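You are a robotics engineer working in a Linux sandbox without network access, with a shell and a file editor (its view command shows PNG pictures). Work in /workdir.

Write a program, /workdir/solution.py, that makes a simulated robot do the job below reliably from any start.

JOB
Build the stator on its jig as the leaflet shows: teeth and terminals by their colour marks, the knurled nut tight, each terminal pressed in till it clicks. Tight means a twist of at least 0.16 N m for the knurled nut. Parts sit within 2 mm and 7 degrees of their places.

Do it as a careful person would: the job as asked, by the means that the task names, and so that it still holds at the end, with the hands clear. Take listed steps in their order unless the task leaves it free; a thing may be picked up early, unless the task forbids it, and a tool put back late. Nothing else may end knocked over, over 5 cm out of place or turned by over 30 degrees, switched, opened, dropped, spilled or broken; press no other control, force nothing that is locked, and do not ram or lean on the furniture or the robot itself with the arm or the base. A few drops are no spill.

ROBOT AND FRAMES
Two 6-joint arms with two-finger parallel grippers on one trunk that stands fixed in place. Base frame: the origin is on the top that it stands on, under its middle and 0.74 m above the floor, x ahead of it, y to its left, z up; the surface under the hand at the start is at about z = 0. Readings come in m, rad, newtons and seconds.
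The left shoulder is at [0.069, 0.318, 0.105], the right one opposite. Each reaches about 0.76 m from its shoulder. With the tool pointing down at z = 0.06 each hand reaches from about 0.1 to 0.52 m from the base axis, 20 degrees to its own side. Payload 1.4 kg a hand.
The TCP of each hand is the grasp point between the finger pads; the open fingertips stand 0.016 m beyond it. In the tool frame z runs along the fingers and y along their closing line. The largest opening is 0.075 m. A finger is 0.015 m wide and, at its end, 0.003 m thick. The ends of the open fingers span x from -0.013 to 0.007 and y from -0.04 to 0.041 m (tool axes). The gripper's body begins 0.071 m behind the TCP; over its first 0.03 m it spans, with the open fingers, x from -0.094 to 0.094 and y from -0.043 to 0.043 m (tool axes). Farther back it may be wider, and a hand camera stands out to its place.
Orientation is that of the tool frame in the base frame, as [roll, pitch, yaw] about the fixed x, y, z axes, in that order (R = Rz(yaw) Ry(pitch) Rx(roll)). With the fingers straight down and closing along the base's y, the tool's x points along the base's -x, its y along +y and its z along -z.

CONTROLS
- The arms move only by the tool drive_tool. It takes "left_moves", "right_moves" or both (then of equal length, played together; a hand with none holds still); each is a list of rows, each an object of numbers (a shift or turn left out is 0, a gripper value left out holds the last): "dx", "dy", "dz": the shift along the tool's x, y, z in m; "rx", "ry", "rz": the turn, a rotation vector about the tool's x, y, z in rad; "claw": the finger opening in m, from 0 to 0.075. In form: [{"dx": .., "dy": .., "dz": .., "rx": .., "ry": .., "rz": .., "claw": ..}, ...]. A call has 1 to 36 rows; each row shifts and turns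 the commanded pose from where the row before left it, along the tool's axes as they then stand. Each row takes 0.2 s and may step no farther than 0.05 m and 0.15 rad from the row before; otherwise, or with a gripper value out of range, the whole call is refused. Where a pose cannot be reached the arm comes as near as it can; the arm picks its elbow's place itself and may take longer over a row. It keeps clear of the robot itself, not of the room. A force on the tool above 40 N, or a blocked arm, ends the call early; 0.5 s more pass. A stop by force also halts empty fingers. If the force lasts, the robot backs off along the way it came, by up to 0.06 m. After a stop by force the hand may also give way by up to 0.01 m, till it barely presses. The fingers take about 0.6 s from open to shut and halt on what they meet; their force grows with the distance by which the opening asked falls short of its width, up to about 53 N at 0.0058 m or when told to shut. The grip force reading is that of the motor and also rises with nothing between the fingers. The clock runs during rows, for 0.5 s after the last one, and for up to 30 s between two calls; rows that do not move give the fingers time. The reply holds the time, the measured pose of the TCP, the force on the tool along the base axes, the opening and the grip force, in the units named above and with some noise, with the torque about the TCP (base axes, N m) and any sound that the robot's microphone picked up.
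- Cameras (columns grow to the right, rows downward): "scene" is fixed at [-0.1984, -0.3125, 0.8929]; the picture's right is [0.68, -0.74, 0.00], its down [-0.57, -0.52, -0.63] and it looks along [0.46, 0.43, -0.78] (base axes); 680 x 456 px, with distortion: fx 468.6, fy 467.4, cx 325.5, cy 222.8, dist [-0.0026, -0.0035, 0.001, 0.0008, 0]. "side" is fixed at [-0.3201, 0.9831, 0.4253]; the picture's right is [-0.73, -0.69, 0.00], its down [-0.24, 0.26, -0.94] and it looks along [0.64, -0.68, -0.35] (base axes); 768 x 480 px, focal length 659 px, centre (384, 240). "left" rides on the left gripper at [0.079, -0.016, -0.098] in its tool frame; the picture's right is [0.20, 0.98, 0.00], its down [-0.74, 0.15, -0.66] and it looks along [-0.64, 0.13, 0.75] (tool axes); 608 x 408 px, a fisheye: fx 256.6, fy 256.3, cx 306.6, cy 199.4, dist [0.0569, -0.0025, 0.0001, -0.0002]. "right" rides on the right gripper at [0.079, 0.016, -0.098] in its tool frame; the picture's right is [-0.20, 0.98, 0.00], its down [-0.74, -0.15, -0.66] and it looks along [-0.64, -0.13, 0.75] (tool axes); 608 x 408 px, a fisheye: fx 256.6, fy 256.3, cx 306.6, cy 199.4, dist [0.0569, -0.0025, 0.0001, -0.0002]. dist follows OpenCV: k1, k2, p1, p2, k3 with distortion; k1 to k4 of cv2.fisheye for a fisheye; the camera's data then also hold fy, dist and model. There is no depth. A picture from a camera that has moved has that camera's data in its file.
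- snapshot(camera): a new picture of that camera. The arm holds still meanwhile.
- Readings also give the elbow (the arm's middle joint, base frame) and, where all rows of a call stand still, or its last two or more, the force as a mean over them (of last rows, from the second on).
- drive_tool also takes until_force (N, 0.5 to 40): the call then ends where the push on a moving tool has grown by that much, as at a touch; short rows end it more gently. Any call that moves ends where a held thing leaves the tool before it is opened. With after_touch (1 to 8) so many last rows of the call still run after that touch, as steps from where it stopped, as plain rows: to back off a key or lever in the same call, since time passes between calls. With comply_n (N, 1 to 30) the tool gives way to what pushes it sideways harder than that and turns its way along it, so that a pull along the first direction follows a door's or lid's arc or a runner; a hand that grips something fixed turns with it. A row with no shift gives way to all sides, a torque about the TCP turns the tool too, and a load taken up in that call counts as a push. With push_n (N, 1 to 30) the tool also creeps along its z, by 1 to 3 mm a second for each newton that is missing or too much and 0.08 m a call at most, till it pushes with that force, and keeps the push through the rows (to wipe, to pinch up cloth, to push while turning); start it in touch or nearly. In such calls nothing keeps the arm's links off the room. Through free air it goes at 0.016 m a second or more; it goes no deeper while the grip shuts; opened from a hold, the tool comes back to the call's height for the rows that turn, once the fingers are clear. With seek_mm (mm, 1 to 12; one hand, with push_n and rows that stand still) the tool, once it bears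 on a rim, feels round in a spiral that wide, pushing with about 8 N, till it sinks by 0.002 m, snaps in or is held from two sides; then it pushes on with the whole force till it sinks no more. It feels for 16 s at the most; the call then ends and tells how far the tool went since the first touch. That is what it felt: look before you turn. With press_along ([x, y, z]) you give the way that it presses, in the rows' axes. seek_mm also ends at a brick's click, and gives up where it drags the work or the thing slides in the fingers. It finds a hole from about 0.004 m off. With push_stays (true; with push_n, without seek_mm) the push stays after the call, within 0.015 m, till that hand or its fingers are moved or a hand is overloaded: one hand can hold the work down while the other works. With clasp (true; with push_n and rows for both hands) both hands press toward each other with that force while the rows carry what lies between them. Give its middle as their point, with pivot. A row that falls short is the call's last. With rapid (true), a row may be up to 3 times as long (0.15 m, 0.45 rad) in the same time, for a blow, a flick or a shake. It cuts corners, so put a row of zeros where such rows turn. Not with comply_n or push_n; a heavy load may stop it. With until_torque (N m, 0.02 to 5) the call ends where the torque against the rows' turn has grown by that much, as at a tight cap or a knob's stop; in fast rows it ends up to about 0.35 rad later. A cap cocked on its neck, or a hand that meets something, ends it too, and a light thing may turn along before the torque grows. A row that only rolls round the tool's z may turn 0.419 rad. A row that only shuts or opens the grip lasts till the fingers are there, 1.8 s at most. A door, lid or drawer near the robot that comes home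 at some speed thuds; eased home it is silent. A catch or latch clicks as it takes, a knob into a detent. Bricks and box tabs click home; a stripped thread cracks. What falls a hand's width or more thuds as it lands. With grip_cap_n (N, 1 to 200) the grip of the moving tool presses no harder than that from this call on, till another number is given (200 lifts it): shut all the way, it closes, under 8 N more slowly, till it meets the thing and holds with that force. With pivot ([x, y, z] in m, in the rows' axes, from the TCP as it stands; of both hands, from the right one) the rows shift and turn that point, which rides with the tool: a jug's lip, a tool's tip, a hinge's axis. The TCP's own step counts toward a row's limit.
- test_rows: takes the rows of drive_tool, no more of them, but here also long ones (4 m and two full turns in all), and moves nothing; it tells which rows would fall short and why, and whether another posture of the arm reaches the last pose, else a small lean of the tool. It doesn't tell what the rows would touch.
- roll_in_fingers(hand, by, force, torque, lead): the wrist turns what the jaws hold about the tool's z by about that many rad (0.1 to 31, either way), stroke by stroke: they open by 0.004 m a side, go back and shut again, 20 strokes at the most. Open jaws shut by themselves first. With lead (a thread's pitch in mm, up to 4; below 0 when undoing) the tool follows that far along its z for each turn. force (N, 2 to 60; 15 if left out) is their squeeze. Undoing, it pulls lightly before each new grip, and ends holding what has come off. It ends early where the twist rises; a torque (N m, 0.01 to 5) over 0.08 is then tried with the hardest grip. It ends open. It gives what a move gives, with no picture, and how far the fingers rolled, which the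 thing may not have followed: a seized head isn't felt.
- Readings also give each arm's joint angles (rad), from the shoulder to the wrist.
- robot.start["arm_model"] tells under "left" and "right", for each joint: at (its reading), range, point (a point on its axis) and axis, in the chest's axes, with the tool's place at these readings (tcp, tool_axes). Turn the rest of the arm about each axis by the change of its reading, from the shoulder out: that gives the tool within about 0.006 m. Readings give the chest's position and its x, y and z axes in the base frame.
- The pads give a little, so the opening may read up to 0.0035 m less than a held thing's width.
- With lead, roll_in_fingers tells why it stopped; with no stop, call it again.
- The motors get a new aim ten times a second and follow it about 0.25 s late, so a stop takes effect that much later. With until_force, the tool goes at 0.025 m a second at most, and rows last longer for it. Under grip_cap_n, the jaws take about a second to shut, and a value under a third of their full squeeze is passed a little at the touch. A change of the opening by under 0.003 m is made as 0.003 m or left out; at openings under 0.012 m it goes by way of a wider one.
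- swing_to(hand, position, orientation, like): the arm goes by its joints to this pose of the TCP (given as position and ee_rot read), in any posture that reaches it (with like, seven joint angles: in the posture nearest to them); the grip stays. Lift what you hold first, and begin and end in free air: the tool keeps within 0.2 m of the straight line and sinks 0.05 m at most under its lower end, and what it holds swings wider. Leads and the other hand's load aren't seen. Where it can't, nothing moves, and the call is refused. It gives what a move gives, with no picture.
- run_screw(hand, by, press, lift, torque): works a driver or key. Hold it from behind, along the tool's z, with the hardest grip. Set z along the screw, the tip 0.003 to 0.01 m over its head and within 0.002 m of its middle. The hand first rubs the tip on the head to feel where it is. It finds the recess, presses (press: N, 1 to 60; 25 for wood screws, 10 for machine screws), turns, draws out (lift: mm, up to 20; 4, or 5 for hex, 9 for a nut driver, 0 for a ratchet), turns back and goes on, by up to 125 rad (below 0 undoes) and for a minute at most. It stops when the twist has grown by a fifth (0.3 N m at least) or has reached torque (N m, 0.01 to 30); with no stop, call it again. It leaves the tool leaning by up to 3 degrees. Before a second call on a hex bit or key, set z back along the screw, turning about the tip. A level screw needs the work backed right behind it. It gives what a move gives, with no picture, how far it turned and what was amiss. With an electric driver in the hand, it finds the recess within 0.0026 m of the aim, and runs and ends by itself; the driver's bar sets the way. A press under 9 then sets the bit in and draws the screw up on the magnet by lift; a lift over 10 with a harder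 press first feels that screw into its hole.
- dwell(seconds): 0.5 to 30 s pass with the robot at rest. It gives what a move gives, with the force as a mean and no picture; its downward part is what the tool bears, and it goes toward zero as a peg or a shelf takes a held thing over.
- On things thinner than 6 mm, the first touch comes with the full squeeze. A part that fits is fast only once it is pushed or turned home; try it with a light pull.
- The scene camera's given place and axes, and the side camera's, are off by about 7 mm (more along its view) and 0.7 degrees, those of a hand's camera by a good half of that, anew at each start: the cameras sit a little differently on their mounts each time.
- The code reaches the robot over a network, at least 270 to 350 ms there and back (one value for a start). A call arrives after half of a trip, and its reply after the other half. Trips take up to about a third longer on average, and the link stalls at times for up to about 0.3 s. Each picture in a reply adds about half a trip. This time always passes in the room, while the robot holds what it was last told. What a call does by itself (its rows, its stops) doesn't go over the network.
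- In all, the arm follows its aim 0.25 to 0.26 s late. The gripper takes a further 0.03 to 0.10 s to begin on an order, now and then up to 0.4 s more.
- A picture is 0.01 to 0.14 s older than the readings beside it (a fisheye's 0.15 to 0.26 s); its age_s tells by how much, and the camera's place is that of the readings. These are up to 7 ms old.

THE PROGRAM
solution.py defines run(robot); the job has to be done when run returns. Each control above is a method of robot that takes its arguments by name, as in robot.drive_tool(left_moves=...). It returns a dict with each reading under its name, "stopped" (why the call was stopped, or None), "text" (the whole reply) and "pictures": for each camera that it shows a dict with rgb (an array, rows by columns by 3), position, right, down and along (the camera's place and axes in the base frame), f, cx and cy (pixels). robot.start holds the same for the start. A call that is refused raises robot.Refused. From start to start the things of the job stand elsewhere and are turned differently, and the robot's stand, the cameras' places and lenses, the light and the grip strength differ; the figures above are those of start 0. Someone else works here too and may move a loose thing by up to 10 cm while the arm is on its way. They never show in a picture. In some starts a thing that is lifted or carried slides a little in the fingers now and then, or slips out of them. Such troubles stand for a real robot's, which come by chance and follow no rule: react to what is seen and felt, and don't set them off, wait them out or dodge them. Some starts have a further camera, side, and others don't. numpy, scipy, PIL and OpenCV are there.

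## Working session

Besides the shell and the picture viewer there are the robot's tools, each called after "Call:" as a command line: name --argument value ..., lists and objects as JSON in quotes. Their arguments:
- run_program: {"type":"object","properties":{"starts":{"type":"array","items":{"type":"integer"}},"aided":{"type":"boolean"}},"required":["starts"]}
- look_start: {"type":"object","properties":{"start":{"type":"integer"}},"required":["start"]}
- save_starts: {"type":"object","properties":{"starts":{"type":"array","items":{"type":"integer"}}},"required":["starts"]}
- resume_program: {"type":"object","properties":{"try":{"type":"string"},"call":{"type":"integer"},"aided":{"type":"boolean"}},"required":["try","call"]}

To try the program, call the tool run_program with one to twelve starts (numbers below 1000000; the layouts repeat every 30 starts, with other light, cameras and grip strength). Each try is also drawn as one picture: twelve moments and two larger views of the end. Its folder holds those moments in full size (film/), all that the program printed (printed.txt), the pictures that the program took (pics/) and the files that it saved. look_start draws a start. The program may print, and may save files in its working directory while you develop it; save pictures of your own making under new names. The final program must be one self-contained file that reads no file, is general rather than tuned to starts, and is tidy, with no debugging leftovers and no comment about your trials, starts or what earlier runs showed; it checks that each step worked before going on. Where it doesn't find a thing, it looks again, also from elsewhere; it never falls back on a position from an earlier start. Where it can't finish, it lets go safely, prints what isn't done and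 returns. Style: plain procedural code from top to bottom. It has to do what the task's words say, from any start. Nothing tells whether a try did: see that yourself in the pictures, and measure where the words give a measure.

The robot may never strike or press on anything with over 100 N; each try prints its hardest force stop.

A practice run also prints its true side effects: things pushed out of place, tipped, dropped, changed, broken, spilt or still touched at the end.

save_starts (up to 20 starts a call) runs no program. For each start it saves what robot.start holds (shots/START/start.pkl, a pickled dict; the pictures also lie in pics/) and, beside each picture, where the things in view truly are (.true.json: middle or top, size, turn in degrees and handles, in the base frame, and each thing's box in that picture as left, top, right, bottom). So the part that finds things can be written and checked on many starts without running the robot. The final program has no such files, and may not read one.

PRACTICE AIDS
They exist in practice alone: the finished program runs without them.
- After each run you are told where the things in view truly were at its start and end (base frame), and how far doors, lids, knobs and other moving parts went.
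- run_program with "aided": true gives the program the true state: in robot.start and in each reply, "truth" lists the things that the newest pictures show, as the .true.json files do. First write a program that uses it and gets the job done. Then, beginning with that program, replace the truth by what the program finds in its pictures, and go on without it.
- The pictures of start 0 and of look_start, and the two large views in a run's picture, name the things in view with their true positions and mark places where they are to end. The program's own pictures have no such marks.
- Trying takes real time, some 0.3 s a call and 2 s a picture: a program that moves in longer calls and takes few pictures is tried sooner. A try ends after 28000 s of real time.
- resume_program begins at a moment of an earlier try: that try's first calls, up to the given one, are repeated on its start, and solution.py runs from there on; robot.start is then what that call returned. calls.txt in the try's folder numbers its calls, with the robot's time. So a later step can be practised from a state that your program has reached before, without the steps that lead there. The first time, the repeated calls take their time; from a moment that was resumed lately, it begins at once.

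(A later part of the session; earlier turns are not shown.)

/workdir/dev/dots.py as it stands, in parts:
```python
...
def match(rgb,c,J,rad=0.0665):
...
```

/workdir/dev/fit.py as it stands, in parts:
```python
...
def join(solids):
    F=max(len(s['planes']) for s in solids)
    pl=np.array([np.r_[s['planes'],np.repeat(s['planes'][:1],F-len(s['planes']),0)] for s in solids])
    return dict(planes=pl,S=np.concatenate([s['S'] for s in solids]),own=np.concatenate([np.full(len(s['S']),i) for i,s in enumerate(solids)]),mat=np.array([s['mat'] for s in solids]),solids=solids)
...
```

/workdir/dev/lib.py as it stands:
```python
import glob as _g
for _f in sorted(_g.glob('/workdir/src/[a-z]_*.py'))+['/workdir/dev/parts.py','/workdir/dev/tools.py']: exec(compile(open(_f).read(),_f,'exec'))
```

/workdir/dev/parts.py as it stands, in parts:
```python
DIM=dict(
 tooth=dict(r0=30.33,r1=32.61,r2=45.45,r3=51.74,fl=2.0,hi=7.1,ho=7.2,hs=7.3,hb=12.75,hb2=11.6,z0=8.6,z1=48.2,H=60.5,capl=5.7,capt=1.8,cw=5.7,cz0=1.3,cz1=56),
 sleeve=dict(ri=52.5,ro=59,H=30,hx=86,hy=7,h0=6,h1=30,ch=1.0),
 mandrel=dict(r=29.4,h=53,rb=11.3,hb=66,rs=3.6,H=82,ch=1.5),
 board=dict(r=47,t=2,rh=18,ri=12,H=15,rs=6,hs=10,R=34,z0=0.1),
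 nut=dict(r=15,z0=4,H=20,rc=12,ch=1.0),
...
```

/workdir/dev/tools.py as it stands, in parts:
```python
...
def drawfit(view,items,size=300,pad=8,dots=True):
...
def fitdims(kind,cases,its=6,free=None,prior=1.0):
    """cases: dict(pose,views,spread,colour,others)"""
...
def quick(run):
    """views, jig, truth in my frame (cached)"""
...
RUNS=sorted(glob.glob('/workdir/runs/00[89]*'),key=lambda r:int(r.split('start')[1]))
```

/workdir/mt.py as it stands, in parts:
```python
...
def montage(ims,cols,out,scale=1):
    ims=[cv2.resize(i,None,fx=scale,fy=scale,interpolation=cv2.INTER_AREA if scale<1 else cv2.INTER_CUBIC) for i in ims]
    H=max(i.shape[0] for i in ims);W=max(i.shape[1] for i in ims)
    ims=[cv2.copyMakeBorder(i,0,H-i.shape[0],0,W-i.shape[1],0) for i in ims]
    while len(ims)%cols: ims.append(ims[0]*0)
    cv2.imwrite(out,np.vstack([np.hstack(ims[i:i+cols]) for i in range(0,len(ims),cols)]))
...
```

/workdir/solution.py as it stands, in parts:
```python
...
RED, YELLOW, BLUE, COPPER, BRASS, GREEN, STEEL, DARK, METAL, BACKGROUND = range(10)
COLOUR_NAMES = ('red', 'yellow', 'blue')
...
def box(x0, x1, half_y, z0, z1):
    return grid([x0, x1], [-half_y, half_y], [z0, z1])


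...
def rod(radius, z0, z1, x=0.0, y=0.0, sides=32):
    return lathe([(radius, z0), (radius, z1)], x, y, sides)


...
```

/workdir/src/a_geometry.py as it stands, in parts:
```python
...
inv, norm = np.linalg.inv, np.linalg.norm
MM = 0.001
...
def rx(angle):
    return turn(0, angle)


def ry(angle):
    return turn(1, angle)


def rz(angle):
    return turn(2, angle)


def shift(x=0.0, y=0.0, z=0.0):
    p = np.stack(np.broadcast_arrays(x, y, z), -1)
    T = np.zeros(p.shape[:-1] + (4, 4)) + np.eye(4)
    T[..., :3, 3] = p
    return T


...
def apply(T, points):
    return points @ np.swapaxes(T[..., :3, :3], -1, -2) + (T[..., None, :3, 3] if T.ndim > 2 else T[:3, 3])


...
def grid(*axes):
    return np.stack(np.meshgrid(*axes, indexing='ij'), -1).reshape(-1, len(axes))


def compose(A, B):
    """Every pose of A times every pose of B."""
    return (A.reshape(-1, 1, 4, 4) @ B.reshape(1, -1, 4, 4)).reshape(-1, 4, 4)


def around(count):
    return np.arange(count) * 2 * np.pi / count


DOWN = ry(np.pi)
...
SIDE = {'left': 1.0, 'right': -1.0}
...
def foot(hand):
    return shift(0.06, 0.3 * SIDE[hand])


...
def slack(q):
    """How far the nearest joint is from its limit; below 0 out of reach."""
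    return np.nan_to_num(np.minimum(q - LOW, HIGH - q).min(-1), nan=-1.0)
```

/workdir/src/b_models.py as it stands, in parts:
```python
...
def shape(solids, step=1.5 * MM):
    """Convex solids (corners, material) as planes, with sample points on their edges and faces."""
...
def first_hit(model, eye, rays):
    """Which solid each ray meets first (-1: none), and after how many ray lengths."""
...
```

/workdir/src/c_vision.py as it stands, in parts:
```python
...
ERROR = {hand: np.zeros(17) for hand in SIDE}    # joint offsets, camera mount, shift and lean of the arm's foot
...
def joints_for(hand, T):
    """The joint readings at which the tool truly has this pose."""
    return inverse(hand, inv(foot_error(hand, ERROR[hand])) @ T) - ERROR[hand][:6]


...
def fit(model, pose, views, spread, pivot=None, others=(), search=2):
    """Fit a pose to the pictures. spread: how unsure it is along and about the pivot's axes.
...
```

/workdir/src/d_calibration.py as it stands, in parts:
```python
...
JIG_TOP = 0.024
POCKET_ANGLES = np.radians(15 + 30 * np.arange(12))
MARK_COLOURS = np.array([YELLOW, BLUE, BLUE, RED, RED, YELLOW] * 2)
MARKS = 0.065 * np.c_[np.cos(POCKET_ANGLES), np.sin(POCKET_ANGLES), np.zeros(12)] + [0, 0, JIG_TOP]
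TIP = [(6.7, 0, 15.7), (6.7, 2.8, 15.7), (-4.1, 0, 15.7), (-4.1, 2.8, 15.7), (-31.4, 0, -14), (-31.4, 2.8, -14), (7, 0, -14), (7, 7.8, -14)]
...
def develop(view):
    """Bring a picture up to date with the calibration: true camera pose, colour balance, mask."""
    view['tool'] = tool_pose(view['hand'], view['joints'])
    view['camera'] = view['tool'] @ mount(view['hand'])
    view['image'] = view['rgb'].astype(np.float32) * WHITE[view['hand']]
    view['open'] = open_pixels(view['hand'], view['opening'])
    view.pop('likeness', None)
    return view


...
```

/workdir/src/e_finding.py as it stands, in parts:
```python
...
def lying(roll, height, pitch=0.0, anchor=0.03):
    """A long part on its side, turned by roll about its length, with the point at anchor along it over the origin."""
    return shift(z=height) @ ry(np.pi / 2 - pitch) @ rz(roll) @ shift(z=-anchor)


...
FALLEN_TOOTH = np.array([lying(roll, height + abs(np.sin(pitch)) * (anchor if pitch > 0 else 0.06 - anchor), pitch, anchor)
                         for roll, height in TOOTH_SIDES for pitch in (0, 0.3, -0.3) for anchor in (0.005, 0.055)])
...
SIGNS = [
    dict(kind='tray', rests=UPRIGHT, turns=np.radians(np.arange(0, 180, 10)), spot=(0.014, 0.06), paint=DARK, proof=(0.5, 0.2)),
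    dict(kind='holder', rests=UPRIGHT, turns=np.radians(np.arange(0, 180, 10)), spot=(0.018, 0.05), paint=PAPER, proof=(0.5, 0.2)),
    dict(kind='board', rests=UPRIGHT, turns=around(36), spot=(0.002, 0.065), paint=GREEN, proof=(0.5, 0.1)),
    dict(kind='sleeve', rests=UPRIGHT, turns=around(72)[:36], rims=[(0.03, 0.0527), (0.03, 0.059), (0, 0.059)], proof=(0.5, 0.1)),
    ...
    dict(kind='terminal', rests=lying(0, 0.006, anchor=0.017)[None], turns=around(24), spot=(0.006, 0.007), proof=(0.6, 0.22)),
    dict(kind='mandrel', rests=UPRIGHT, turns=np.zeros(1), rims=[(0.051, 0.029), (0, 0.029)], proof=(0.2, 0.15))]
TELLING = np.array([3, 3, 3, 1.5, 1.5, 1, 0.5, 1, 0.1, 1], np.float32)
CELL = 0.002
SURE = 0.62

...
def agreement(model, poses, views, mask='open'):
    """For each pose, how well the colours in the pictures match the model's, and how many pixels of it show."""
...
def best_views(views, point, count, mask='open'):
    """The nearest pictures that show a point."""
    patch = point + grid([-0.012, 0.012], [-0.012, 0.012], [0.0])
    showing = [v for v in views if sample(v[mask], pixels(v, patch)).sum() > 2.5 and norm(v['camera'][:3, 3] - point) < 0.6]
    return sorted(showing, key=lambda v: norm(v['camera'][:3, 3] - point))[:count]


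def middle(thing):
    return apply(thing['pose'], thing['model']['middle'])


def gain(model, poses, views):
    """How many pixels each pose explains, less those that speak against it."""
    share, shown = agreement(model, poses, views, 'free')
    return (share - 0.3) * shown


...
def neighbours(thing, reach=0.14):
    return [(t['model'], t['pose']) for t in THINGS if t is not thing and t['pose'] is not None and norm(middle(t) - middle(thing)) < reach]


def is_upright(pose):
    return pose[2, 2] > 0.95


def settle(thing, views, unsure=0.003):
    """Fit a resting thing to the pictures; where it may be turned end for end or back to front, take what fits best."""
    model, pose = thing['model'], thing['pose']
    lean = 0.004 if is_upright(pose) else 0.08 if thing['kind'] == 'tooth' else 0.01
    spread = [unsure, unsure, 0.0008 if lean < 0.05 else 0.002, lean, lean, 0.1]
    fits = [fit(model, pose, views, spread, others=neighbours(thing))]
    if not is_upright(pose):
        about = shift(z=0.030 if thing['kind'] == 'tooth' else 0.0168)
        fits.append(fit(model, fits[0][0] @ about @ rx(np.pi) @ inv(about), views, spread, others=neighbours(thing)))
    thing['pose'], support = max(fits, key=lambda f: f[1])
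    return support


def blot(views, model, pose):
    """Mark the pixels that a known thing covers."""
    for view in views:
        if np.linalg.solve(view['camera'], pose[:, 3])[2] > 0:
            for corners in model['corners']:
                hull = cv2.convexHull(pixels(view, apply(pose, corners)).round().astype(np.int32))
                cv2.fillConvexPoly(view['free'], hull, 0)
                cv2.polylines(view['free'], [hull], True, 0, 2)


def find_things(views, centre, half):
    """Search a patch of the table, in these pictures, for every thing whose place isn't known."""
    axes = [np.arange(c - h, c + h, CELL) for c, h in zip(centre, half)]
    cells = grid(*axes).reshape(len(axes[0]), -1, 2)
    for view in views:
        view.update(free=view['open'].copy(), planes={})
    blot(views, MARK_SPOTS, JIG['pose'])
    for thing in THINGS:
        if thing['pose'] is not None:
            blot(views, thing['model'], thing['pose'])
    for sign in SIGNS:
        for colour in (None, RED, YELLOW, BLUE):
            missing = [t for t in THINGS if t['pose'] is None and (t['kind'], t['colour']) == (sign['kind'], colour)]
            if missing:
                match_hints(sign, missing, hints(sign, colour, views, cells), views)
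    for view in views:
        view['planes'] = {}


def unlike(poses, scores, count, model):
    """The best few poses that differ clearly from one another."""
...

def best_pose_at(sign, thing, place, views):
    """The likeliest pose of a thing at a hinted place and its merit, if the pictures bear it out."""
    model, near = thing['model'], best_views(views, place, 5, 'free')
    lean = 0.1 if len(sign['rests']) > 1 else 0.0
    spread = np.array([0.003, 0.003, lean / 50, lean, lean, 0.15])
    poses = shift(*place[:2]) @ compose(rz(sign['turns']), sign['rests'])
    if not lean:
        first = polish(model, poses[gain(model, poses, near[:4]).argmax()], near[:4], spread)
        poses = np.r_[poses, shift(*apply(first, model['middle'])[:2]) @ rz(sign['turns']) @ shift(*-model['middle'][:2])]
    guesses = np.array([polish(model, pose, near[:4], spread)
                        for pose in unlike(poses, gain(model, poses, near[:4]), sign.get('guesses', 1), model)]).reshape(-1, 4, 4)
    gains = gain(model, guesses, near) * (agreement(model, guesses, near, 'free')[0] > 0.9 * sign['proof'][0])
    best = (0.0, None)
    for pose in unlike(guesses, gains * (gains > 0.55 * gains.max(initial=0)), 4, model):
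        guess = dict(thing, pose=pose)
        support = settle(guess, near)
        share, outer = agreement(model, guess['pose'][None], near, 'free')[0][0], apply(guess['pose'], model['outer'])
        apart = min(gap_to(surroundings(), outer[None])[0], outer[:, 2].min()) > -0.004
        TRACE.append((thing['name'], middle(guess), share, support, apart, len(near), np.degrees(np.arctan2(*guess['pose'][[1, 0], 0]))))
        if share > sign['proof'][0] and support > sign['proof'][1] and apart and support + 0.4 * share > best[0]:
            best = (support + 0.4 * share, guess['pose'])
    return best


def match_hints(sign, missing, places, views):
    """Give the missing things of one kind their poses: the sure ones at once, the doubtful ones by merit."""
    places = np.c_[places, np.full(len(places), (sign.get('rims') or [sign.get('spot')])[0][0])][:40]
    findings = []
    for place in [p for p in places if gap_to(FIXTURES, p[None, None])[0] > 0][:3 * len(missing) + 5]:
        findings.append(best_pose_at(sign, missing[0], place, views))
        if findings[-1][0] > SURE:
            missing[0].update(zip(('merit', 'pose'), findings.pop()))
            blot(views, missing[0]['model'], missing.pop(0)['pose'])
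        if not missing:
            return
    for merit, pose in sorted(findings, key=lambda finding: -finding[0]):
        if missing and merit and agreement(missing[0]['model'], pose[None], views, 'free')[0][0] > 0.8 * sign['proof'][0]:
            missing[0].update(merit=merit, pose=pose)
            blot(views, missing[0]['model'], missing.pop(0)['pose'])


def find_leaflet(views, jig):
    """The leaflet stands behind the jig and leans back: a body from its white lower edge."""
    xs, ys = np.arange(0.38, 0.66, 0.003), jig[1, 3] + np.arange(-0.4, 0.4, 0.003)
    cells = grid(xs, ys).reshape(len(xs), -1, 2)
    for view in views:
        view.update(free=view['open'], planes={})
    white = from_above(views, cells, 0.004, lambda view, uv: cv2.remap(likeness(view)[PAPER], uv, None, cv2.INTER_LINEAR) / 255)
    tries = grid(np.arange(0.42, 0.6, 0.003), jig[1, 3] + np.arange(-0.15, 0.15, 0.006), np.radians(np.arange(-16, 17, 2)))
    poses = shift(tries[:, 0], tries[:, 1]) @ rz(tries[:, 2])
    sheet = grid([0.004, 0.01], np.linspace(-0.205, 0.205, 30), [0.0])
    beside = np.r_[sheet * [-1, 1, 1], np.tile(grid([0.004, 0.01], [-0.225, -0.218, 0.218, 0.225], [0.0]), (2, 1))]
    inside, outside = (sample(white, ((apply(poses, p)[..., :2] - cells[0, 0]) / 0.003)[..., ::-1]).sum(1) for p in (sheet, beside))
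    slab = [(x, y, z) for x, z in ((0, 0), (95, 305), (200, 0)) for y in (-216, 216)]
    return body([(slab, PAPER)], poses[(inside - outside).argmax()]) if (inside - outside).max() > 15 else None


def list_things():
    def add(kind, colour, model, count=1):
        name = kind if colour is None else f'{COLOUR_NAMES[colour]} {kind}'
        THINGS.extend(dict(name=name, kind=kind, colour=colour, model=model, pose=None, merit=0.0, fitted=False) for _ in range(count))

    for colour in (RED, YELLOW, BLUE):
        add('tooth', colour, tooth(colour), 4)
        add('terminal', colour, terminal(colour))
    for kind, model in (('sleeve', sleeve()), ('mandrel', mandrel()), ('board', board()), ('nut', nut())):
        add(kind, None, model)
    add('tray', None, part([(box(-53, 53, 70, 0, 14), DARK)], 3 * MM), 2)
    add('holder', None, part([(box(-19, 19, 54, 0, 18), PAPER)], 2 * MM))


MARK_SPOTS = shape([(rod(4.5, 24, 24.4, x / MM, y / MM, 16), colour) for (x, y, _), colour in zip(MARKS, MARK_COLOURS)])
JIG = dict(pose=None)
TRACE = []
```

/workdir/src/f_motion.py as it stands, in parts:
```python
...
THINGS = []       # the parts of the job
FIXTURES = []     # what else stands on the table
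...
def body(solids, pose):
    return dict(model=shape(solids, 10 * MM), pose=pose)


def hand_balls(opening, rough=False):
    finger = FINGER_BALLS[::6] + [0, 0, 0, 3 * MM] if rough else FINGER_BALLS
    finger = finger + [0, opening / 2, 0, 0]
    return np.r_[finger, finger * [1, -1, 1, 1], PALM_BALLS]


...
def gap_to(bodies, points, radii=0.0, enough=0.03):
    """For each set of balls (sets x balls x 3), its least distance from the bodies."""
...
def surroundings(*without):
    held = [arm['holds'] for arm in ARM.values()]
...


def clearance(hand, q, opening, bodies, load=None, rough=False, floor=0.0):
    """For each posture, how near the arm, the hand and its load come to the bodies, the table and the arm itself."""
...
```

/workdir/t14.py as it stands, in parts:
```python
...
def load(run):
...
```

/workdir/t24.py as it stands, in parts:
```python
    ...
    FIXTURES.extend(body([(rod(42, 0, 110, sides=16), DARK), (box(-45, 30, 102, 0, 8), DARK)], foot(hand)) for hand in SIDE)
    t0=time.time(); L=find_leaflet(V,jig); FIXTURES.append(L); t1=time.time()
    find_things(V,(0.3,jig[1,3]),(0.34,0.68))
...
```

```bash
cd /workdir && python3 - <<'EOF'
s=open('/workdir/src/e_finding.py').read()
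old=s[s.index("def settle"):s.index("def blot")]
new='''def settle(thing, views, unsure=0.003):
    """Fit a resting thing to the pictures, also turned round or end for end. Gives the share of its borders and colours that match."""
    model, upright, others = thing['model'], is_upright(thing['pose']), neighbours(thing)
    lean = 0.004 if upright else 0.08 if thing['kind'] == 'tooth' else 0.01
    spread = [unsure, unsure, 0.0008 if lean < 0.05 else 0.002, lean, lean, 0.1]
    fits = [fit(model, thing['pose'], views, spread, others=others)]
    about = fits[0][0] @ shift(*model['middle'] * [1, 1, 1.12 if thing['kind'] == 'terminal' else 1])
    rivals = about @ (rz(around(36)) if upright else np.array([np.eye(4), rx(np.pi)])) @ inv(about) @ fits[0][0]
    if upright:
        turned = agreement(model, rivals, views)[0]
        rivals = unlike(rivals, turned * (turned > turned[0] - 0.05) * np.r_[9, np.ones(35)], 2 if thing['kind'] in ('tooth', 'board') else 1, model)
    fits += [fit(model, pose, views, spread, others=others) for pose in rivals[1:]]
    shares = agreement(model, np.array([pose for pose, _ in fits]), views, 'free')[0]
    (thing['pose'], support), share = max(zip(fits, shares), key=lambda f: f[0][1] + 0.4 * f[1])
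    return support, share


'''
s=s.replace(old,new)
s=s.replace("""        support = settle(guess, near)
        share, outer = agreement(model, guess['pose'][None], near, 'free')[0][0], apply(guess['pose'], model['outer'])
""","""        support, share = settle(guess, near)
        outer = apply(guess['pose'], model['outer'])
""")
s=s.replace("box(-53, 53, 70, 0, 14)","box(-54.5, 54.5, 68.6, 0, 12)").replace("box(-19, 19, 54, 0, 18)","box(-20, 20, 55, 0, 15)").replace("spot=(0.014, 0.06)","spot=(0.012, 0.06)").replace("spot=(0.018, 0.05)","spot=(0.015, 0.035)")
s=s.replace("[0.003, 0.003, lean / 50, lean, lean, 0.15]","[sign.get('unsure', 0.003)] * 2 + [lean / 50, lean, lean, 0.15]").replace("paint=PAPER,","paint=PAPER, unsure=0.012,").replace("paint=GREEN,","paint=GREEN, unsure=0.006,").replace("paint=DARK,","paint=DARK, unsure=0.006,")
open('/workdir/src/e_finding.py','w').write(s)
s=open('/workdir/src/d_calibration.py').read()
s=s.replace("    view.pop('likeness', None)\n","    view['free'] = view['open']\n    view.pop('likeness', None)\n")
open('/workdir/src/d_calibration.py','w').write(s)
EOF
export OMP_NUM_THREADS=1 OPENBLAS_NUM_THREADS=1; (python3 t24.py 0 1 2 3 4 5 6 7 > /tmp/a.txt & python3 t24.py 8 9 10 11 12 13 14 15 > /tmp/b.txt; wait); cat /tmp/a.txt /tmp/b.txt
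```

```text
9_start0 leaflet [0.531  0.012  0.0349] 3.6 7.7 missing [] low []
8_start1 leaflet [ 0.516  -0.048   0.0698] 3.8 8.4 missing ['tray'] low []
9_start2 leaflet [0.507 0.102 0.   ] 3.3 7.9 missing ['tray'] low []
   YAW yellow wound tooth [0.1196 0.1638 0.031 ] 9.848542353860495
8_start3 leaflet [ 0.501  -0.048   0.1047] 4.0 9.6 missing [] low []
8_start4 leaflet [ 0.522   0.024  -0.0349] 3.3 9.7 missing [] low []
   YAW blue wound tooth [0.1742 0.0632 0.031 ] -8.8944519686884
8_start6 leaflet [ 0.468   0.06   -0.0349] 3.9 10.5 missing ['yellow terminal'] low []
9_start7 leaflet [ 0.468  -0.09    0.0349] 3.4 9.1 missing [] low []
9_start8 leaflet [0.516  0.102  0.0349] 3.5 12.4 missing [] low []
_start10 leaflet [ 0.531   0.102  -0.0349] 3.5 8.1 missing ['tray', 'tray'] low [('tray', 0.0), ('tray', 0.0)]
_start12 leaflet [ 0.519  -0.048  -0.0698] 3.6 8.8 missing [] low [('yellow tooth', 0.62)]
   YAW yellow wound tooth [ 0.4412 -0.1557  0.031 ] -6.515720937402932
_start13 leaflet [0.516  0.03   0.0349] 3.4 9.4 missing ['tray'] low []
_start14 leaflet [ 0.51   -0.018   0.0349] 3.4 8.6 missing [] low []
_start15 leaflet [ 0.519  -0.012  -0.0349] 3.5 10.0 missing ['tray'] low []
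_start16 leaflet [ 0.513 -0.054  0.   ] 3.7 9.4 missing ['tray'] low []
_start17 leaflet [ 0.522 -0.078  0.   ] 3.5 9.0 missing ['tray'] low []
_start19 leaflet [ 0.51  -0.018  0.   ] 3.6 12.5 missing [] low []
```

```bash
cd /workdir && cat > t28.py <<'EOF'
exec(open('dev/lib.py').read())
DIM['jig']=dict(a=85,b=85,h=8,r=73,H=24.2,h0=0.1,m=4.5)
def solids_of(kind,d,c=0): return [(box(-d['a'],d['a'],d['b'],0,d['h']),STEEL),(rod(d['r'],d['h'],d['H'],sides=64),METAL)]+[(rod(d['m'],d['H'],d['H']+.3,x/MM,y/MM,16),c) for (x,y,_),c in zip(MARKS,MARK_COLOURS)]
C=[]
for run in RUNS[:8]:
    V,jig,T=quick(run); C.append(dict(pose=jig,views=best_views(V,jig[:3,3],12)[::2],spread=[.0003,.0003,.0001,.001,.001,.003],anchor=1))
fitdims('jig',C,its=6,prior=0.02)
montage([drawfit(c['views'][j],[(c['model'],c['pose'])],size=390) for c in C[:2] for j in (0,4)],4,'v/h.png')
EOF
python3 t28.py
```

```text
jig 8 rms 0.448 sup [0.57 0.61] {'a': 83.6, 'b': 83.79, 'h': 10.44, 'r': 72.12, 'H': 24.4, 'h0': 0.1, 'm': 4.52}
   sd {'a': 0.03, 'b': 0.03, 'h': 0.09, 'r': 0.02, 'H': 0.06, 'h0': 7.07, 'm': 0.01}
```

View /workdir/v/h.png

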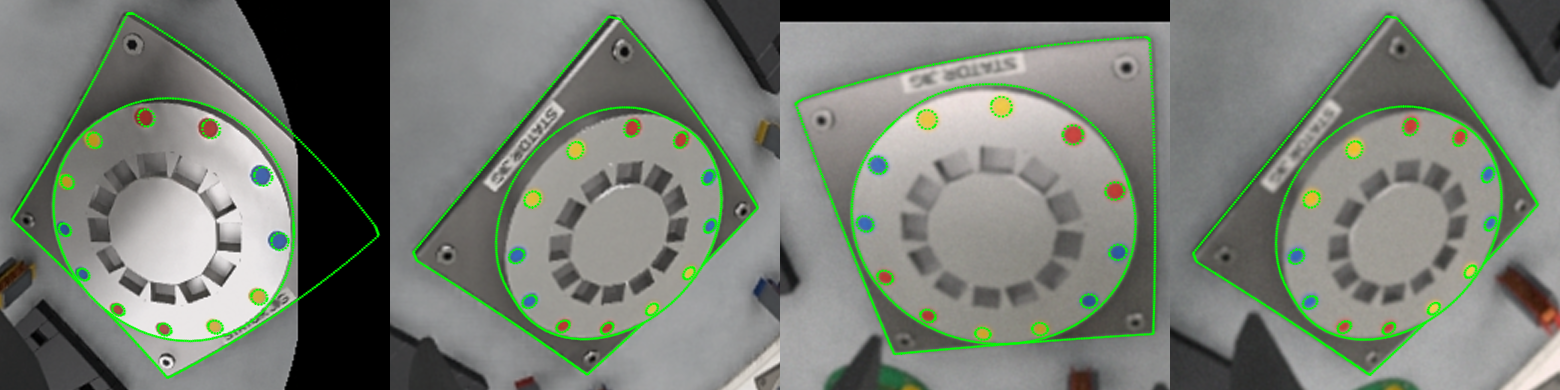

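```bash
cd /workdir && python3 - <<'EOF'
s=open('/workdir/src/e_finding.py').read()
s=s.replace("""        if thing['pose'] is not None:
            blot(views, thing['model'], thing['pose'])
    for sign""","""        if thing['pose'] is not None and thing['kind'] not in FLAT:
            blot(views, thing['model'], thing['pose'])
    for sign""")
old=s[s.index("def match_hints"):s.index("def find_leaflet")]
new='''def ground(xy):
    """The height of the table, or of the flat thing on it, at a point."""
    flats = [JIG] + [t for t in THINGS if t['kind'] in FLAT and t['pose'] is not None]
    return max(0.0, *(1 - first_hit(t['model'], apply(inv(t['pose']), np.r_[xy, 1.0]), -t['pose'][2:3, :3])[1][0] for t in flats))


def match_hints(sign, missing, places, views):
    """Give the missing things of one kind their poses: the sure ones at once, the doubtful ones by merit."""
    def accept(merit, pose):
        thing = missing.pop(0)
        thing.update(merit=merit, pose=pose)
        blot(views if thing['kind'] not in FLAT else [], thing['model'], pose)

    height, findings = (sign.get('rims') or [sign.get('spot')])[0][0], []
    places = [np.r_[xy, max(height, ground(xy) + 0.005)] for xy in places[:40]]
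    for place in [p for p in places if gap_to(FIXTURES, p[None, None])[0] > 0][:3 * len(missing) + 5]:
        findings.append(best_pose_at(sign, missing[0], place, views))
        if findings[-1][0] > SURE:
            accept(*findings.pop())
        if not missing:
            return
    for merit, pose in sorted(findings, key=lambda finding: -finding[0]):
        if missing and merit and has_room(missing[0]['model'], pose):
            accept(merit, pose)


'''
s=s.replace(old,new)
s=s.replace("""        outer = apply(guess['pose'], model['outer'])
        apart = min(gap_to(surroundings(), outer[None])[0], outer[:, 2].min()) > -0.004
""","""        apart = has_room(model, guess['pose'])
""")
s=s.replace("def best_pose_at(",'''def has_room(model, pose):
    points = apply(pose, model['outer'])
    return min(gap_to(surroundings(), points[None])[0], points[:, 2].min()) > -0.004


def best_pose_at(''')
s=s.replace("poses = shift(*place[:2]) @ compose(rz(sign['turns']), sign['rests'])","base = 0.0 if sign['kind'] in FLAT else ground(place[:2])\n    poses = shift(*place[:2], base) @ compose(rz(sign['turns']), sign['rests'])")
s=s.replace("shift(*apply(first, model['middle'])[:2]) @ rz","shift(*apply(first, model['middle'])[:2], base) @ rz")
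s=s.replace("support, share = settle(guess, near)","support, share = settle(guess, near, sign.get('unsure', 0.003))")
s=s.replace("""    dict(kind='mandrel', rests""","""    dict(kind='tooth', rests=FALLEN_TOOTH, turns=around(36), spot=(0.03, 0.007), guesses=8, proof=(0.55, 0.22)),
    dict(kind='terminal', rests=lying(0, 0.006, anchor=0.017)[None], turns=around(24), spot=(0.023, 0.007), proof=(0.6, 0.22)),
    dict(kind='mandrel', rests""")
s=s.replace("CELL = 0.002\n","FLAT = ('tray', 'holder')\nCELL = 0.002\n")
s=s.replace("""MARK_SPOTS = shape([(rod(4.5, 24, 24.4, x / MM, y / MM, 16), colour) for (x, y, _), colour in zip(MARKS, MARK_COLOURS)])
JIG = dict(pose=None)""","""SPOTS = [(rod(4.5, 24, 24.4, x / MM, y / MM, 16), colour) for (x, y, _), colour in zip(MARKS, MARK_COLOURS)]
MARK_SPOTS = shape(SPOTS)
JIG = dict(model=shape([(box(-84, 84, 84, 0, 10), STEEL), (rod(72, 10, 24, sides=48), METAL)], 3 * MM), pose=None)""")
open('/workdir/src/e_finding.py','w').write(s)
s=open('/workdir/src/d_calibration.py').read()
s=s.replace("+ [0, 0, JIG_TOP]","+ [0, 0, JIG_TOP + 0.4 * MM]")
open('/workdir/src/d_calibration.py','w').write(s)
s=open('t24.py').read()
s=s.replace("FIXTURES.append(L);","FIXTURES.extend([L,JIG]);")
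open('t24.py','w').write(s)
EOF
export OMP_NUM_THREADS=1 OPENBLAS_NUM_THREADS=1; (python3 t24.py 0 1 2 3 4 5 6 7 > /tmp/a.txt & python3 t24.py 8 9 10 11 12 13 14 15 > /tmp/b.txt; wait); cat /tmp/a.txt /tmp/b.txt
```

```text
9_start0 leaflet [0.531  0.012  0.0349] 3.7 8.4 missing [] low []
8_start1 leaflet [ 0.516  -0.048   0.0698] 3.9 8.6 missing [] low []
9_start2 leaflet [0.507 0.102 0.   ] 3.3 8.8 missing ['tray'] low []
   YAW yellow wound tooth [0.1196 0.1638 0.031 ] 9.848542353860495
8_start3 leaflet [ 0.501  -0.048   0.1047] 4.2 10.1 missing [] low []
8_start4 leaflet [ 0.522   0.024  -0.0349] 3.4 10.1 missing [] low []
   YAW blue wound tooth [0.1742 0.0632 0.031 ] -8.8944519686884
8_start6 leaflet [ 0.468   0.06   -0.0349] 4.0 11.9 missing [] low []
9_start7 leaflet [ 0.468  -0.09    0.0349] 3.4 9.4 missing [] low []
9_start8 leaflet [0.516  0.102  0.0349] 3.3 12.4 missing [] low []
_start10 leaflet [ 0.531   0.102  -0.0349] 3.6 8.8 missing [] low [('tray', 0.59)]
_start12 leaflet [ 0.519  -0.048  -0.0698] 3.6 8.8 missing [] low [('yellow tooth', 0.62)]
   YAW yellow wound tooth [ 0.4412 -0.1557  0.031 ] -6.515720937402932
_start13 leaflet [0.516  0.03   0.0349] 3.4 10.7 missing [] low []
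_start14 leaflet [ 0.51   -0.018   0.0349] 3.5 9.3 missing [] low []
_start15 leaflet [ 0.519  -0.012  -0.0349] 3.6 10.3 missing [] low []
_start16 leaflet [ 0.513 -0.054  0.   ] 3.6 9.7 missing [] low []
_start17 leaflet [ 0.522 -0.078  0.   ] 3.7 9.9 missing ['tray'] low []
_start19 leaflet [ 0.51  -0.018  0.   ] 3.6 12.7 missing [] low []
```

```bash
cd /workdir && python3 - <<'EOF'
exec(open('dev/lib.py').read())
for i in (2,14,8):
    P,TR,_=pickle.load(open(RUNS[i]+'/found.pkl','rb'))
    print([(r[1].round(3),round(float(r[2]),2),round(float(r[3]),2),round(r[6])) for r in TR if r[0]=='tray'])
EOF
```

```text
[(array([0.243, 0.232, 0.006]), 0.98, 0.75, 2), (array([ 0.241, -0.173,  0.006]), 0.92, 0.09, 37), (array([0.22 , 0.702, 0.006]), 0.77, 0.04, 113)]
[(array([0.259, 0.225, 0.006]), 0.99, 0.89, 179), (array([0.242, 0.689, 0.006]), 0.91, 0.08, 126), (array([ 0.249, -0.171,  0.006]), 0.8, 0.13, 19)]
[(array([0.248, 0.422, 0.007]), 0.93, 0.21, 9), (array([0.24 , 0.04 , 0.007]), 0.86, 0.58, 90), (array([0.106, 0.898, 0.006]), 0.99, 0.12, 134), (array([0.297, 0.876, 0.006]), 0.8, 0.11, 34), (array([0.379, 0.129, 0.006]), 0.47, 0.14, 151)]
```

```bash
cd /workdir && python3 - <<'EOF'
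s=open('/workdir/src/e_finding.py').read()
s=s.replace("    return (share - 0.3) * shown\n","    return (share - 0.3) * (shown if model['hull'].max() < 0.065 and model['hull'][:, 2].max() > 0.025 else shown > 0)\n")
open('/workdir/src/e_finding.py','w').write(s)
EOF
export OMP_NUM_THREADS=1 OPENBLAS_NUM_THREADS=1; (python3 t24.py 0 1 2 3 4 5 6 7 > /tmp/a.txt & python3 t24.py 8 9 10 11 12 13 14 15 > /tmp/b.txt; wait); cat /tmp/a.txt /tmp/b.txt | cut -c1-9,38-
```

```text
9_start0 9] 3.6 8.9 missing [] low []
8_start1 0698] 4.2 9.2 missing [] low []
9_start2 3.6 9.0 missing [] low []
   YAW ye638 0.031 ] 9.848542353860495
8_start3 1047] 4.3 10.8 missing [] low []
8_start4 0349] 3.4 10.5 missing [] low []
   YAW bl2 0.031 ] -8.8944519686884
8_start6 0349] 4.0 11.8 missing [] low []
9_start7 0349] 3.3 8.6 missing [] low []
9_start8 9] 3.2 11.3 missing [] low []
_start10 0349] 3.5 8.8 missing [] low []
_start12 0698] 3.9 9.8 missing [] low [('yellow tooth', 0.62)]
   YAW ye.1557  0.031 ] -6.515720937402932
_start13 9] 3.8 11.4 missing [] low []
_start14 0349] 3.8 10.5 missing [] low []
_start15 0349] 3.7 9.9 missing [] low []
_start16  ] 3.5 9.0 missing [] low []
_start17  ] 3.4 9.4 missing [] low []
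_start19  ] 3.5 12.0 missing [] low []
```

```bash
cd /workdir && head -8 runs/009_start0/calls.txt; tail -3 runs/009_start0/calls.txt; ls runs/009_start0; python3 - <<'EOF'
import pickle
L=pickle.load(open('/workdir/runs/009_start0/log.pkl','rb'))
print(L[3]['r']['text']); print([e['n'] for e in L])
EOF
```

```text
1 2.8 s drive_tool
2 4.8 s drive_tool
3 7.5 s drive_tool
4 9.3 s drive_tool
5 9.7 s snapshot
6 12.5 s drive_tool
7 12.9 s snapshot
8 15.5 s drive_tool
63 113.0 s drive_tool
64 113.3 s snapshot
65 117.5 s drive_tool
cal.pkl
calls.txt
film
film.png
found.pkl
log.pkl
pics
printed.txt
quick.pkl
solution.py
t: 18.5
left_position: [0.1176, 0.1513, 0.16]
left_ee_rot: [-3.136, 0.0, 1.944]
left_ft_force: [1.2, -0.1, -0.6]
left_moment: [0.0, 0.03, -0.02]
left_grip_width: 0.0749
left_grip_force: 0.1
left_joint angles: [1.196, -0.251, 0.0, 1.904, 1.489, 1.566, -0.002]
left_elbow: [0.0429, 0.342, 0.361]
right_position: [0.209, -0.487, 0.1989]
right_ee_rot: [-3.136, 0.291, 2.236]
right_ft_force: [0.6, -0.6, 0.3]
right_moment: [0.01, 0.01, -0.04]
right_grip_width: 0.0749
right_grip_force: 0.0
right_joint angles: [-0.894, -0.183, 0.0, 1.682, 1.349, 1.58, 0.012]
right_elbow: [0.0419, -0.278, 0.365]
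left joints allow a turn about the tool's z of: [1.571, -1.571]
chest position: [-0.0, -0.0001, 0.1051]
chest axes: [[1.0, 0.0, 0.0], [0.0, 1.0, 0.0], [0.0, 0.0, 1.0]]
[5, 7, 9, 11, 13, 15, 17, 19, 21, 23, 25, 27, 29, 31, 33, 35, 37, 39, 41, 43, 45, 47, 49, 52, 54, 56, 58, 60, 62, 64]
```

```bash
cd /workdir && cat > src/h_planning.py <<'EOF'
# ---------------------------------------------------------------- grips, and which hand takes a thing where

HOVER = 0.025
ELBOW_ROOM = 0.012    # how much wider than a thing the fingers open to take it
PAD = np.array([(x, 0, 15.7 - up) for up in range(30) for x in np.arange(6.7, -4.2 - 0.92 * up, -0.9)]) * MM


def pinch(places, degrees, depth, width, cost=0.0, best=15, final=True):
    """Grips that reach depth down from the top of each place and close along its y, tilted about that line."""
    tilts = np.radians(degrees)
    turned = DOWN @ ry(-tilts)
    pads = apply(turned, PAD)
    lowest = pads[..., 2].min(1)
    aside = np.average(pads[..., 0], 1, pads[..., 2] < lowest[:, None] + depth)
    tools = compose(places, shift(-aside, 0, -depth - lowest) @ turned)
    costs = np.resize(cost + 0.4 * (tilts - np.radians(best)) ** 2, len(tools))
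    return [dict(tool=tool, width=width, cost=c, final=final) for tool, c in zip(tools, costs)]


def list_grips(kind):
    """The ways to hold a kind of thing; only the final ones will do to build it in."""
    tilts, both = np.arange(-20, 55, 10), rz(around(2))
    if kind == 'tooth':
        head = shift(z=0.0605)
        return (pinch(head @ rz(np.pi / 2) @ both, np.arange(-5, 40, 10), 0.0095, 0.0129)
                + pinch(head @ rz(np.pi / 2) @ both, [-50, -40, -30, -20, 45, 55, 65], 0.0105, 0.0129, final=False)
                + pinch(head @ both, np.arange(-55, 70, 10), 0.0105, 0.0143, 0.1, final=False))
    if kind == 'sleeve':
        return (pinch(both @ shift(0.074, 0, 0.03), tilts, 0.02, 0.014) + pinch(both @ shift(0.074, 0, 0.03) @ rz(np.pi), tilts, 0.02, 0.014)
                + pinch(compose(rz(around(12)) @ shift(0, 0.0558, 0.03), both), tilts, 0.02, 0.0063, 0.1, final=False))
    if kind == 'mandrel':
        return pinch(shift(z=0.0645) @ rz(around(12)), tilts, 0.011, 0.0228)
    if kind == 'board':
        return pinch(shift(z=0.0153) @ rz(around(24)), tilts, 0.0105, 0.0362)
    if kind == 'nut':
        return pinch(shift(z=0.0204) @ rz(around(12)), [0], 0.013, 0.0292, best=0) + pinch(shift(z=0.0204) @ rz(around(12)), tilts, 0.013, 0.0292, final=False)
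    belly = shift(-0.006, 0, 0.0175) @ ry(-np.pi / 2)
    return (pinch(belly, np.arange(40, 62, 5), 0.0105, 0.012, best=50) + pinch(belly @ rz(np.pi), np.arange(-40, -28, 5), 0.0105, 0.012, best=-40)
            + pinch(belly @ both, np.arange(-10, 35, 10), 0.0105, 0.012, final=False))


def usable_grips(thing):
    """The grips at which the hand touches the thing with its pads alone, as arrays."""
    model = thing['model']
    if 'grips' not in model:
        grips = [g for g in list_grips(thing['kind']) for balls in [hand_balls(g['width'] + 3 * MM)]
                 if gap_to([dict(model=model, pose=inv(g['tool']))], balls[None, :, :3], balls[:, 3])[0] > 0]
        model['grips'] = {key: np.array([g[key] for g in grips]) for key in grips[0]}
    return model['grips']


def ease(q):
    """How far a posture is from the joints' limits and from the stretched arm."""
    return np.minimum(slack(q), np.nan_to_num(q[..., 2] - 0.42, nan=-1.0))


def free_spots(thing, count=45):
    """Poses, spread over the table, in which a thing could be set down for a while."""
    cells = grid(np.arange(0.13, 0.47, 0.015), np.arange(-0.52, 0.6, 0.015), [0.005])
    radius = norm(thing['model']['hull'][:, :2], axis=1).max() + (0.04 if thing['kind'] in ('tooth', 'terminal') else 0.015)
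    room = gap_to(surroundings(thing), cells[:, None], enough=radius + 0.02) - radius
    cells, room = cells[room > min(0, room.max() - 0.01)], room[room > min(0, room.max() - 0.01)]
    chosen = [room.argmax()]
    while len(chosen) < min(count, len(cells)):
        chosen.append((norm(cells[:, None] - cells[chosen], axis=2).min(1) + room).argmax())
    rest = lying(0, 0.006, anchor=0.017) if thing['kind'] == 'terminal' else np.eye(4)
    return compose(shift(*cells[chosen, :2].T), rz(around(12)) @ rest)


def reach_costs(hand, ways, grips):
    """The cost of each grip at each place (poses on the way there, the place itself last), and the postures."""
    q = joints_for(hand, ways[:, :, None] @ grips['tool'])
    room = ease(q).min(1)
    return np.where(room > 0.03, grips['cost'] / 2 + 0.4 * np.clip(1 - room / 0.2, 0, 1) ** 2, np.inf), q


def crowding(hand, q, widths, bodies, least):
    """The cost of coming near to other things with the hand in these postures (steps x grips x joints)."""
    gaps = np.zeros(len(widths))
    for width in set(widths):
        these = widths == width
        gaps[these] = clearance(hand, q[:, these].reshape(-1, 6), width, bodies, floor=-0.01).reshape(len(q), -1).min(0)
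    return np.where(gaps > least, 0.6 * np.clip(1 - (gaps - least) / 0.008, 0, 1) ** 2, np.inf)


def plan(things, goals, lead_in, hands=tuple(SIDE)):
    """The first carry on the cheapest way to bring one of these like things to one of the goals, by way of the table if need be."""
    grips, hover = usable_grips(things[0]), shift(z=np.array([HOVER, HOVER / 2, 0]))
    for stops in (np.zeros((0, 4, 4)), None):
        stops = free_spots(things[0]) if stops is None else stops
        rests = np.r_[[t['pose'] for t in things], stops]
        ways = np.r_[hover @ rests[:, None], [[goal @ lead_in, hover[0] @ goal, goal] for goal in goals]]
        places, ends = ways[:, -1, :3, 3], np.arange(len(ways)) >= len(rests)
        costs, postures = map(np.array, zip(*[reach_costs(hand, ways, grips) for hand in SIDE]))
        costs[:, ends] += np.where(grips['final'], 0, np.inf) + np.array([0 if hand in hands else np.inf for hand in SIDE])[:, None, None]
        costs += np.array([0.5 * norm(places - foot(hand)[:3, 3], axis=1) for hand in SIDE])[..., None]
        for i, thing in enumerate(things):
            costs[:, i] += 0.7 * thing['failures']
            for h, g in thing['shunned']:
                costs[h, i, g] += 1.5
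        checked = set()
        while (steps := cheapest_chain(costs, ends, len(things))):
            thing, fresh = things[steps[0][1]], {(h, node) for h, a, b, _ in steps for node in (a, b)} - checked
            if not fresh:
                h, _, node, g = steps[0]
                if len(steps) == 1 and steps_cost(costs, steps) > 2.2 and not len(stops):
                    break
                return dict(thing=thing, hand=list(SIDE)[h], grip=(h, g), tool=grips['tool'][g], width=grips['width'][g],
                            target=ways[node, -1], goal=node - len(rests) if ends[node] else None)
            for h, node in fresh:
                usable = np.isfinite(costs[h, node])
                costs[h, node, usable] += crowding(list(SIDE)[h], postures[h, node][:, usable], grips['width'][usable] + ELBOW_ROOM * (not ends[node]),
                                                   surroundings(thing), -0.5 * MM if ends[node] else 1.5 * MM)
            checked |= fresh
    return None


def steps_cost(costs, steps):
    return sum(costs[h, a, g] + costs[h, b, g] for h, a, b, g in steps)


def cheapest_chain(costs, ends, starts):
    """Carries (hand, from, to, grip) from one of the first places to an end; costs are by hand, place and grip."""
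    to_go = np.where(ends, 0.0, np.inf)
    for _ in range(4):
        onward = (costs + to_go[:, None])[:, starts:]
        total = 1 + costs + onward.min(1, keepdims=True)
        to_go = np.where(ends, 0.0, total.min((0, 2)))
    node, steps = to_go[:starts].argmin(), []
    while np.isfinite(to_go[node]) and not ends[node] and len(steps) < 5:
        h, g = np.unravel_index(total[:, node].argmin(), total[:, node].shape)
        steps.append((h, node, starts + onward[h, :, g].argmin(), g))
        node = steps[-1][2]
    return steps
EOF
python3 - <<'EOF'
s=open('/workdir/src/e_finding.py').read()
s=s.replace("merit=0.0, fitted=False","merit=0.0, fitted=False, failures=0, shunned=[]")
open('/workdir/src/e_finding.py','w').write(s)
EOF
cat > t29.py <<'EOF'
exec(open('dev/lib.py').read())
list_things()
for t in THINGS[:-3]:
    if t['colour'] in (None,RED): print(t['name'],len(list_grips(t['kind'])),len(usable_grips(t)['cost']),usable_grips(t)['final'].sum(),end='; ')
def setup(run):
    E,W,jig,T=pickle.load(open(run+'/quick.pkl','rb')); ERROR.update(E); JIG['pose']=jig; FIXTURES.clear()
    P,TR,L=pickle.load(open(run+'/found.pkl','rb'))
    for t,p in zip(THINGS,P): t['pose']=p; t['fitted']=False
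    FIXTURES.append(body([(rod(55, 0, 600, sides=16), DARK)], np.eye(4)))
    FIXTURES.extend(body([(rod(42, 0, 110, sides=16), DARK), (box(-45, 30, 102, 0, 8), DARK)], foot(hand)) for hand in SIDE)
    FIXTURES.extend([JIG,body([([(x, y, z) for x, z in ((0, 0), (95, 305), (200, 0)) for y in (-216, 216)], PAPER)],L)])
    return jig
def sim(name,goals,lead):
    out=''
    for k in range(4):
        things=[t for t in THINGS if t['name']==name and not t['fitted']]
        p=plan(things,goals,lead)
        if p is None: return out+'FAIL'+str([middle(t).round(2) for t in things]),None
        p['thing']['pose']=p['target']; out+=p['hand'][0]+str(round(np.degrees(np.arccos(-p['tool'][2,2]))))
        if p['goal'] is not None: p['thing']['fitted']=True; return out,p['goal']
    return out+'LOOP',None
print()
for run in RUNS[int(sys.argv[1])::2]:
    jig=setup(run); t0=time.time(); o=[]
    for c in range(3):
        goals=[jig@rz(a)@shift(0.039,0,0.0154) for a,m in zip(POCKET_ANGLES,MARK_COLOURS) if m==c]
        for i in range(4):
            s,g=sim(COLOUR_NAMES[c]+' tooth',goals,shift(0.025,0,0.025)); o.append(s)
            if g is not None: goals.pop(g)
    o.append('| S '+sim('sleeve',jig@shift(z=0.024)@rz(np.pi/2+around(2)),shift(z=0.06))[0])
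    o.append('M '+sim('mandrel',jig@shift(z=0.024)@rz(around(24)),shift(z=0.06))[0])
    o.append('B '+sim('board',[jig@shift(z=0.076)],shift(z=0.04))[0])
    o.append('N '+sim('nut',jig@shift(z=0.091)@rz(around(24)),shift(z=0.025))[0])
    for c in (BLUE,YELLOW,RED): o.append('T '+sim(COLOUR_NAMES[c]+' terminal',jig@shift(z=0.0805)@SOCKETS[c]@rz(around(24)),shift(z=0.02))[0])
    print(run[-7:],round(jig[1,3],2),round(time.time()-t0),' '.join(o))
EOF
export OMP_NUM_THREADS=1 OPENBLAS_NUM_THREADS=1; (python3 t29.py 0 > /tmp/a.txt & python3 t29.py 1 > /tmp/b.txt; wait); cat /tmp/a.txt; tail -n +2 /tmp/b.txt
```

```text
red tooth 50 50 10; red tooth 50 50 10; red tooth 50 50 10; red tooth 50 50 10; red terminal 18 18 8; sleeve 224 60 20; mandrel 96 96 96; board 192 192 192; nut 108 108 12; 
_start0 0.23 7 l15 l15 l15 r25l15 l15 l5 l15 l35 l15 l15 l15 l15 | S l30 M l10 B l20 N l30l0 T FAIL[array([ 0.07, -0.16,  0.01])] T FAIL[array([ 0.18, -0.03,  0.01])] T FAIL[array([ 0.27, -0.21,  0.01])]
_start2 0.03 7 r15 l15 l5 r15r15 l15 r15 l15 r15 r5 l25 r5 r45l15 | S l30 M l10 B r20 N r0l0 T FAIL[array([ 0.43, -0.38,  0.01])] T FAIL[array([ 0.21, -0.28,  0.01])] T FAIL[array([ 0.14, -0.45,  0.01])]
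_start4 -0.17 3 r15 r25 l15r15 r25r15 r15 r5 r15 r15 r5 r15 r15 FAIL[array([ 0.26, -0.07,  0.02])] | S l30 M r20 B r20 N r0 T FAIL[array([ 0.35, -0.6 ,  0.01])] T FAIL[array([ 0.39, -0.5 ,  0.01])] T FAIL[array([ 0.41, -0.59,  0.01])]
_start7 -0.18 3 r15 r15 r15r15 r55r15 r15 r15 r15 r15 r15 r15 r15 FAIL[array([ 0.29, -0.41,  0.01])] | S l30 M r10 B r10 N r0 T FAIL[array([ 0.35, -0.44,  0.01])] T FAIL[array([ 0.41, -0.4 ,  0.01])] T FAIL[array([ 0.39, -0.55,  0.01])]
start10 0.23 7 l15 l15 r35 FAIL[array([0.34, 0.12, 0.02])] l15 l15 l15 r15l15 l5 l15 l15 r15l15 | S l0 M l10 B l20 N r0l0 T FAIL[array([ 0.24, -0.25,  0.01])] T FAIL[array([ 0.32, -0.1 ,  0.01])] T FAIL[array([ 0.38, -0.21,  0.01])]
start13 0.03 3 l5 l5 r15 r15r5 r15 l15 l25 r15r15 l15 l15 r15 FAIL[array([0.41, 0.14, 0.01])] | S l30 M r20 B r20 N r0 T FAIL[array([ 0.14, -0.25,  0.01])] T FAIL[array([ 0.41, -0.18,  0.01])] T FAIL[array([ 0.44, -0.45,  0.01])]
start15 -0.18 3 r15 r15 r15r15 FAIL[array([ 0.42, -0.19,  0.01])] r5 r35 r35 l35 r15 r15 r35 r25r15 | S l30 M r10 B r20 N r0 T FAIL[array([ 0.28, -0.65,  0.01])] T FAIL[array([ 0.31, -0.5 ,  0.01])] T FAIL[array([ 0.2 , -0.71,  0.01])]
start17 0.02 2 l15 r15 r15 l5 r15 l15 l15 FAIL[array([0.36, 0.17, 0.01])] r15 l15 r25 l25l15 | S l30 M l10 B r20 N r0 T FAIL[array([ 0.19, -0.33,  0.01])] T FAIL[array([ 0.37, -0.28,  0.01])] T FAIL[array([ 0.42, -0.33,  0.01])]
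_start1 0.23 8 l15 l5 l15 l25l15 l15 l15 l15 l35 l15 l15 r15l15 FAIL[array([0.11, 0.36, 0.03])] | S l30 M l10 B l20 N l20l0 T FAIL[array([ 0.15, -0.26,  0.01])] T FAIL[array([ 0.07, -0.1 ,  0.01])] T FAIL[array([ 0.32, -0.23,  0.01])]
_start3 0.03 3 l15 l15 r5 r20r15 l15 l15 r15 r45r15 l15 l15 l25 FAIL[array([0.4 , 0.01, 0.01])] | S l10 M l10 B r20 N r0 T FAIL[array([ 0.41, -0.27,  0.01])] T FAIL[array([ 0.48, -0.39,  0.01])] T FAIL[array([ 0.2 , -0.34,  0.01])]
_start6 -0.22 3 r15 r15 r15 r45r15 r5 r15 r35 FAIL[array([ 0.13, -0.13,  0.01])] r15 r5 r25 FAIL[array([ 0.36, -0.2 ,  0.01])] | S l30 M r10 B r20 N r0 T FAIL[array([ 0.27, -0.54,  0.01])] T FAIL[array([ 0.19, -0.6 ,  0.03])] T FAIL[array([ 0.37, -0.53,  0.  ])]
_start8 0.02 3 r15 r15 l15 r55r5 l15 l15 l25 r55r15 r5 l5 l15 r5 | S l10 M l10 B r20 N r0 T FAIL[array([ 0.14, -0.3 ,  0.01])] T FAIL[array([ 0.18, -0.37,  0.01])] T FAIL[array([ 0.34, -0.31,  0.01])]
start12 0.23 7 l15 l15 l15 l5l15 l15 l15 l15 r35 l15 l15 l15 FAIL[array([0.12, 0.05, 0.01])] | S l0 M l10 B l20 N l20l0 T FAIL[array([ 0.2 , -0.17,  0.01])] T FAIL[array([ 0.18, -0.08,  0.01])] T FAIL[array([ 0.33, -0.17,  0.01])]
start14 -0.07 3 r15 r15 l15 l40r5 l25 r15 r15 l15 r15 r15 l35l15 FAIL[array([ 0.33, -0.23,  0.01])] | S l20 M l20 B r20 N r0 T FAIL[array([ 0.35, -0.44,  0.01])] T FAIL[array([ 0.13, -0.45,  0.01])] T FAIL[array([ 0.41, -0.53,  0.01])]
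start16 0.22 7 l15 r15l15 l55l15 l20l15 l15 l15 r35 l65l15 l15 l15 l15 l15 | S l10 M l10 B l20 N l40l0 T FAIL[array([ 0.42, -0.07,  0.01])] T FAIL[array([ 0.34, -0.01,  0.01])] T FAIL[array([ 0.36, -0.09,  0.01])]
start19 -0.17 4 r15 r15 r5 r15r15 r15 l35 r55r15 r65r15 r15 r15 r55r15 r65r15 | S l20 M l30 B r10 N r0 T FAIL[array([ 0.39, -0.48,  0.01])] T FAIL[array([ 0.16, -0.38,  0.01])] T FAIL[array([ 0.22, -0.56,  0.01])]
```

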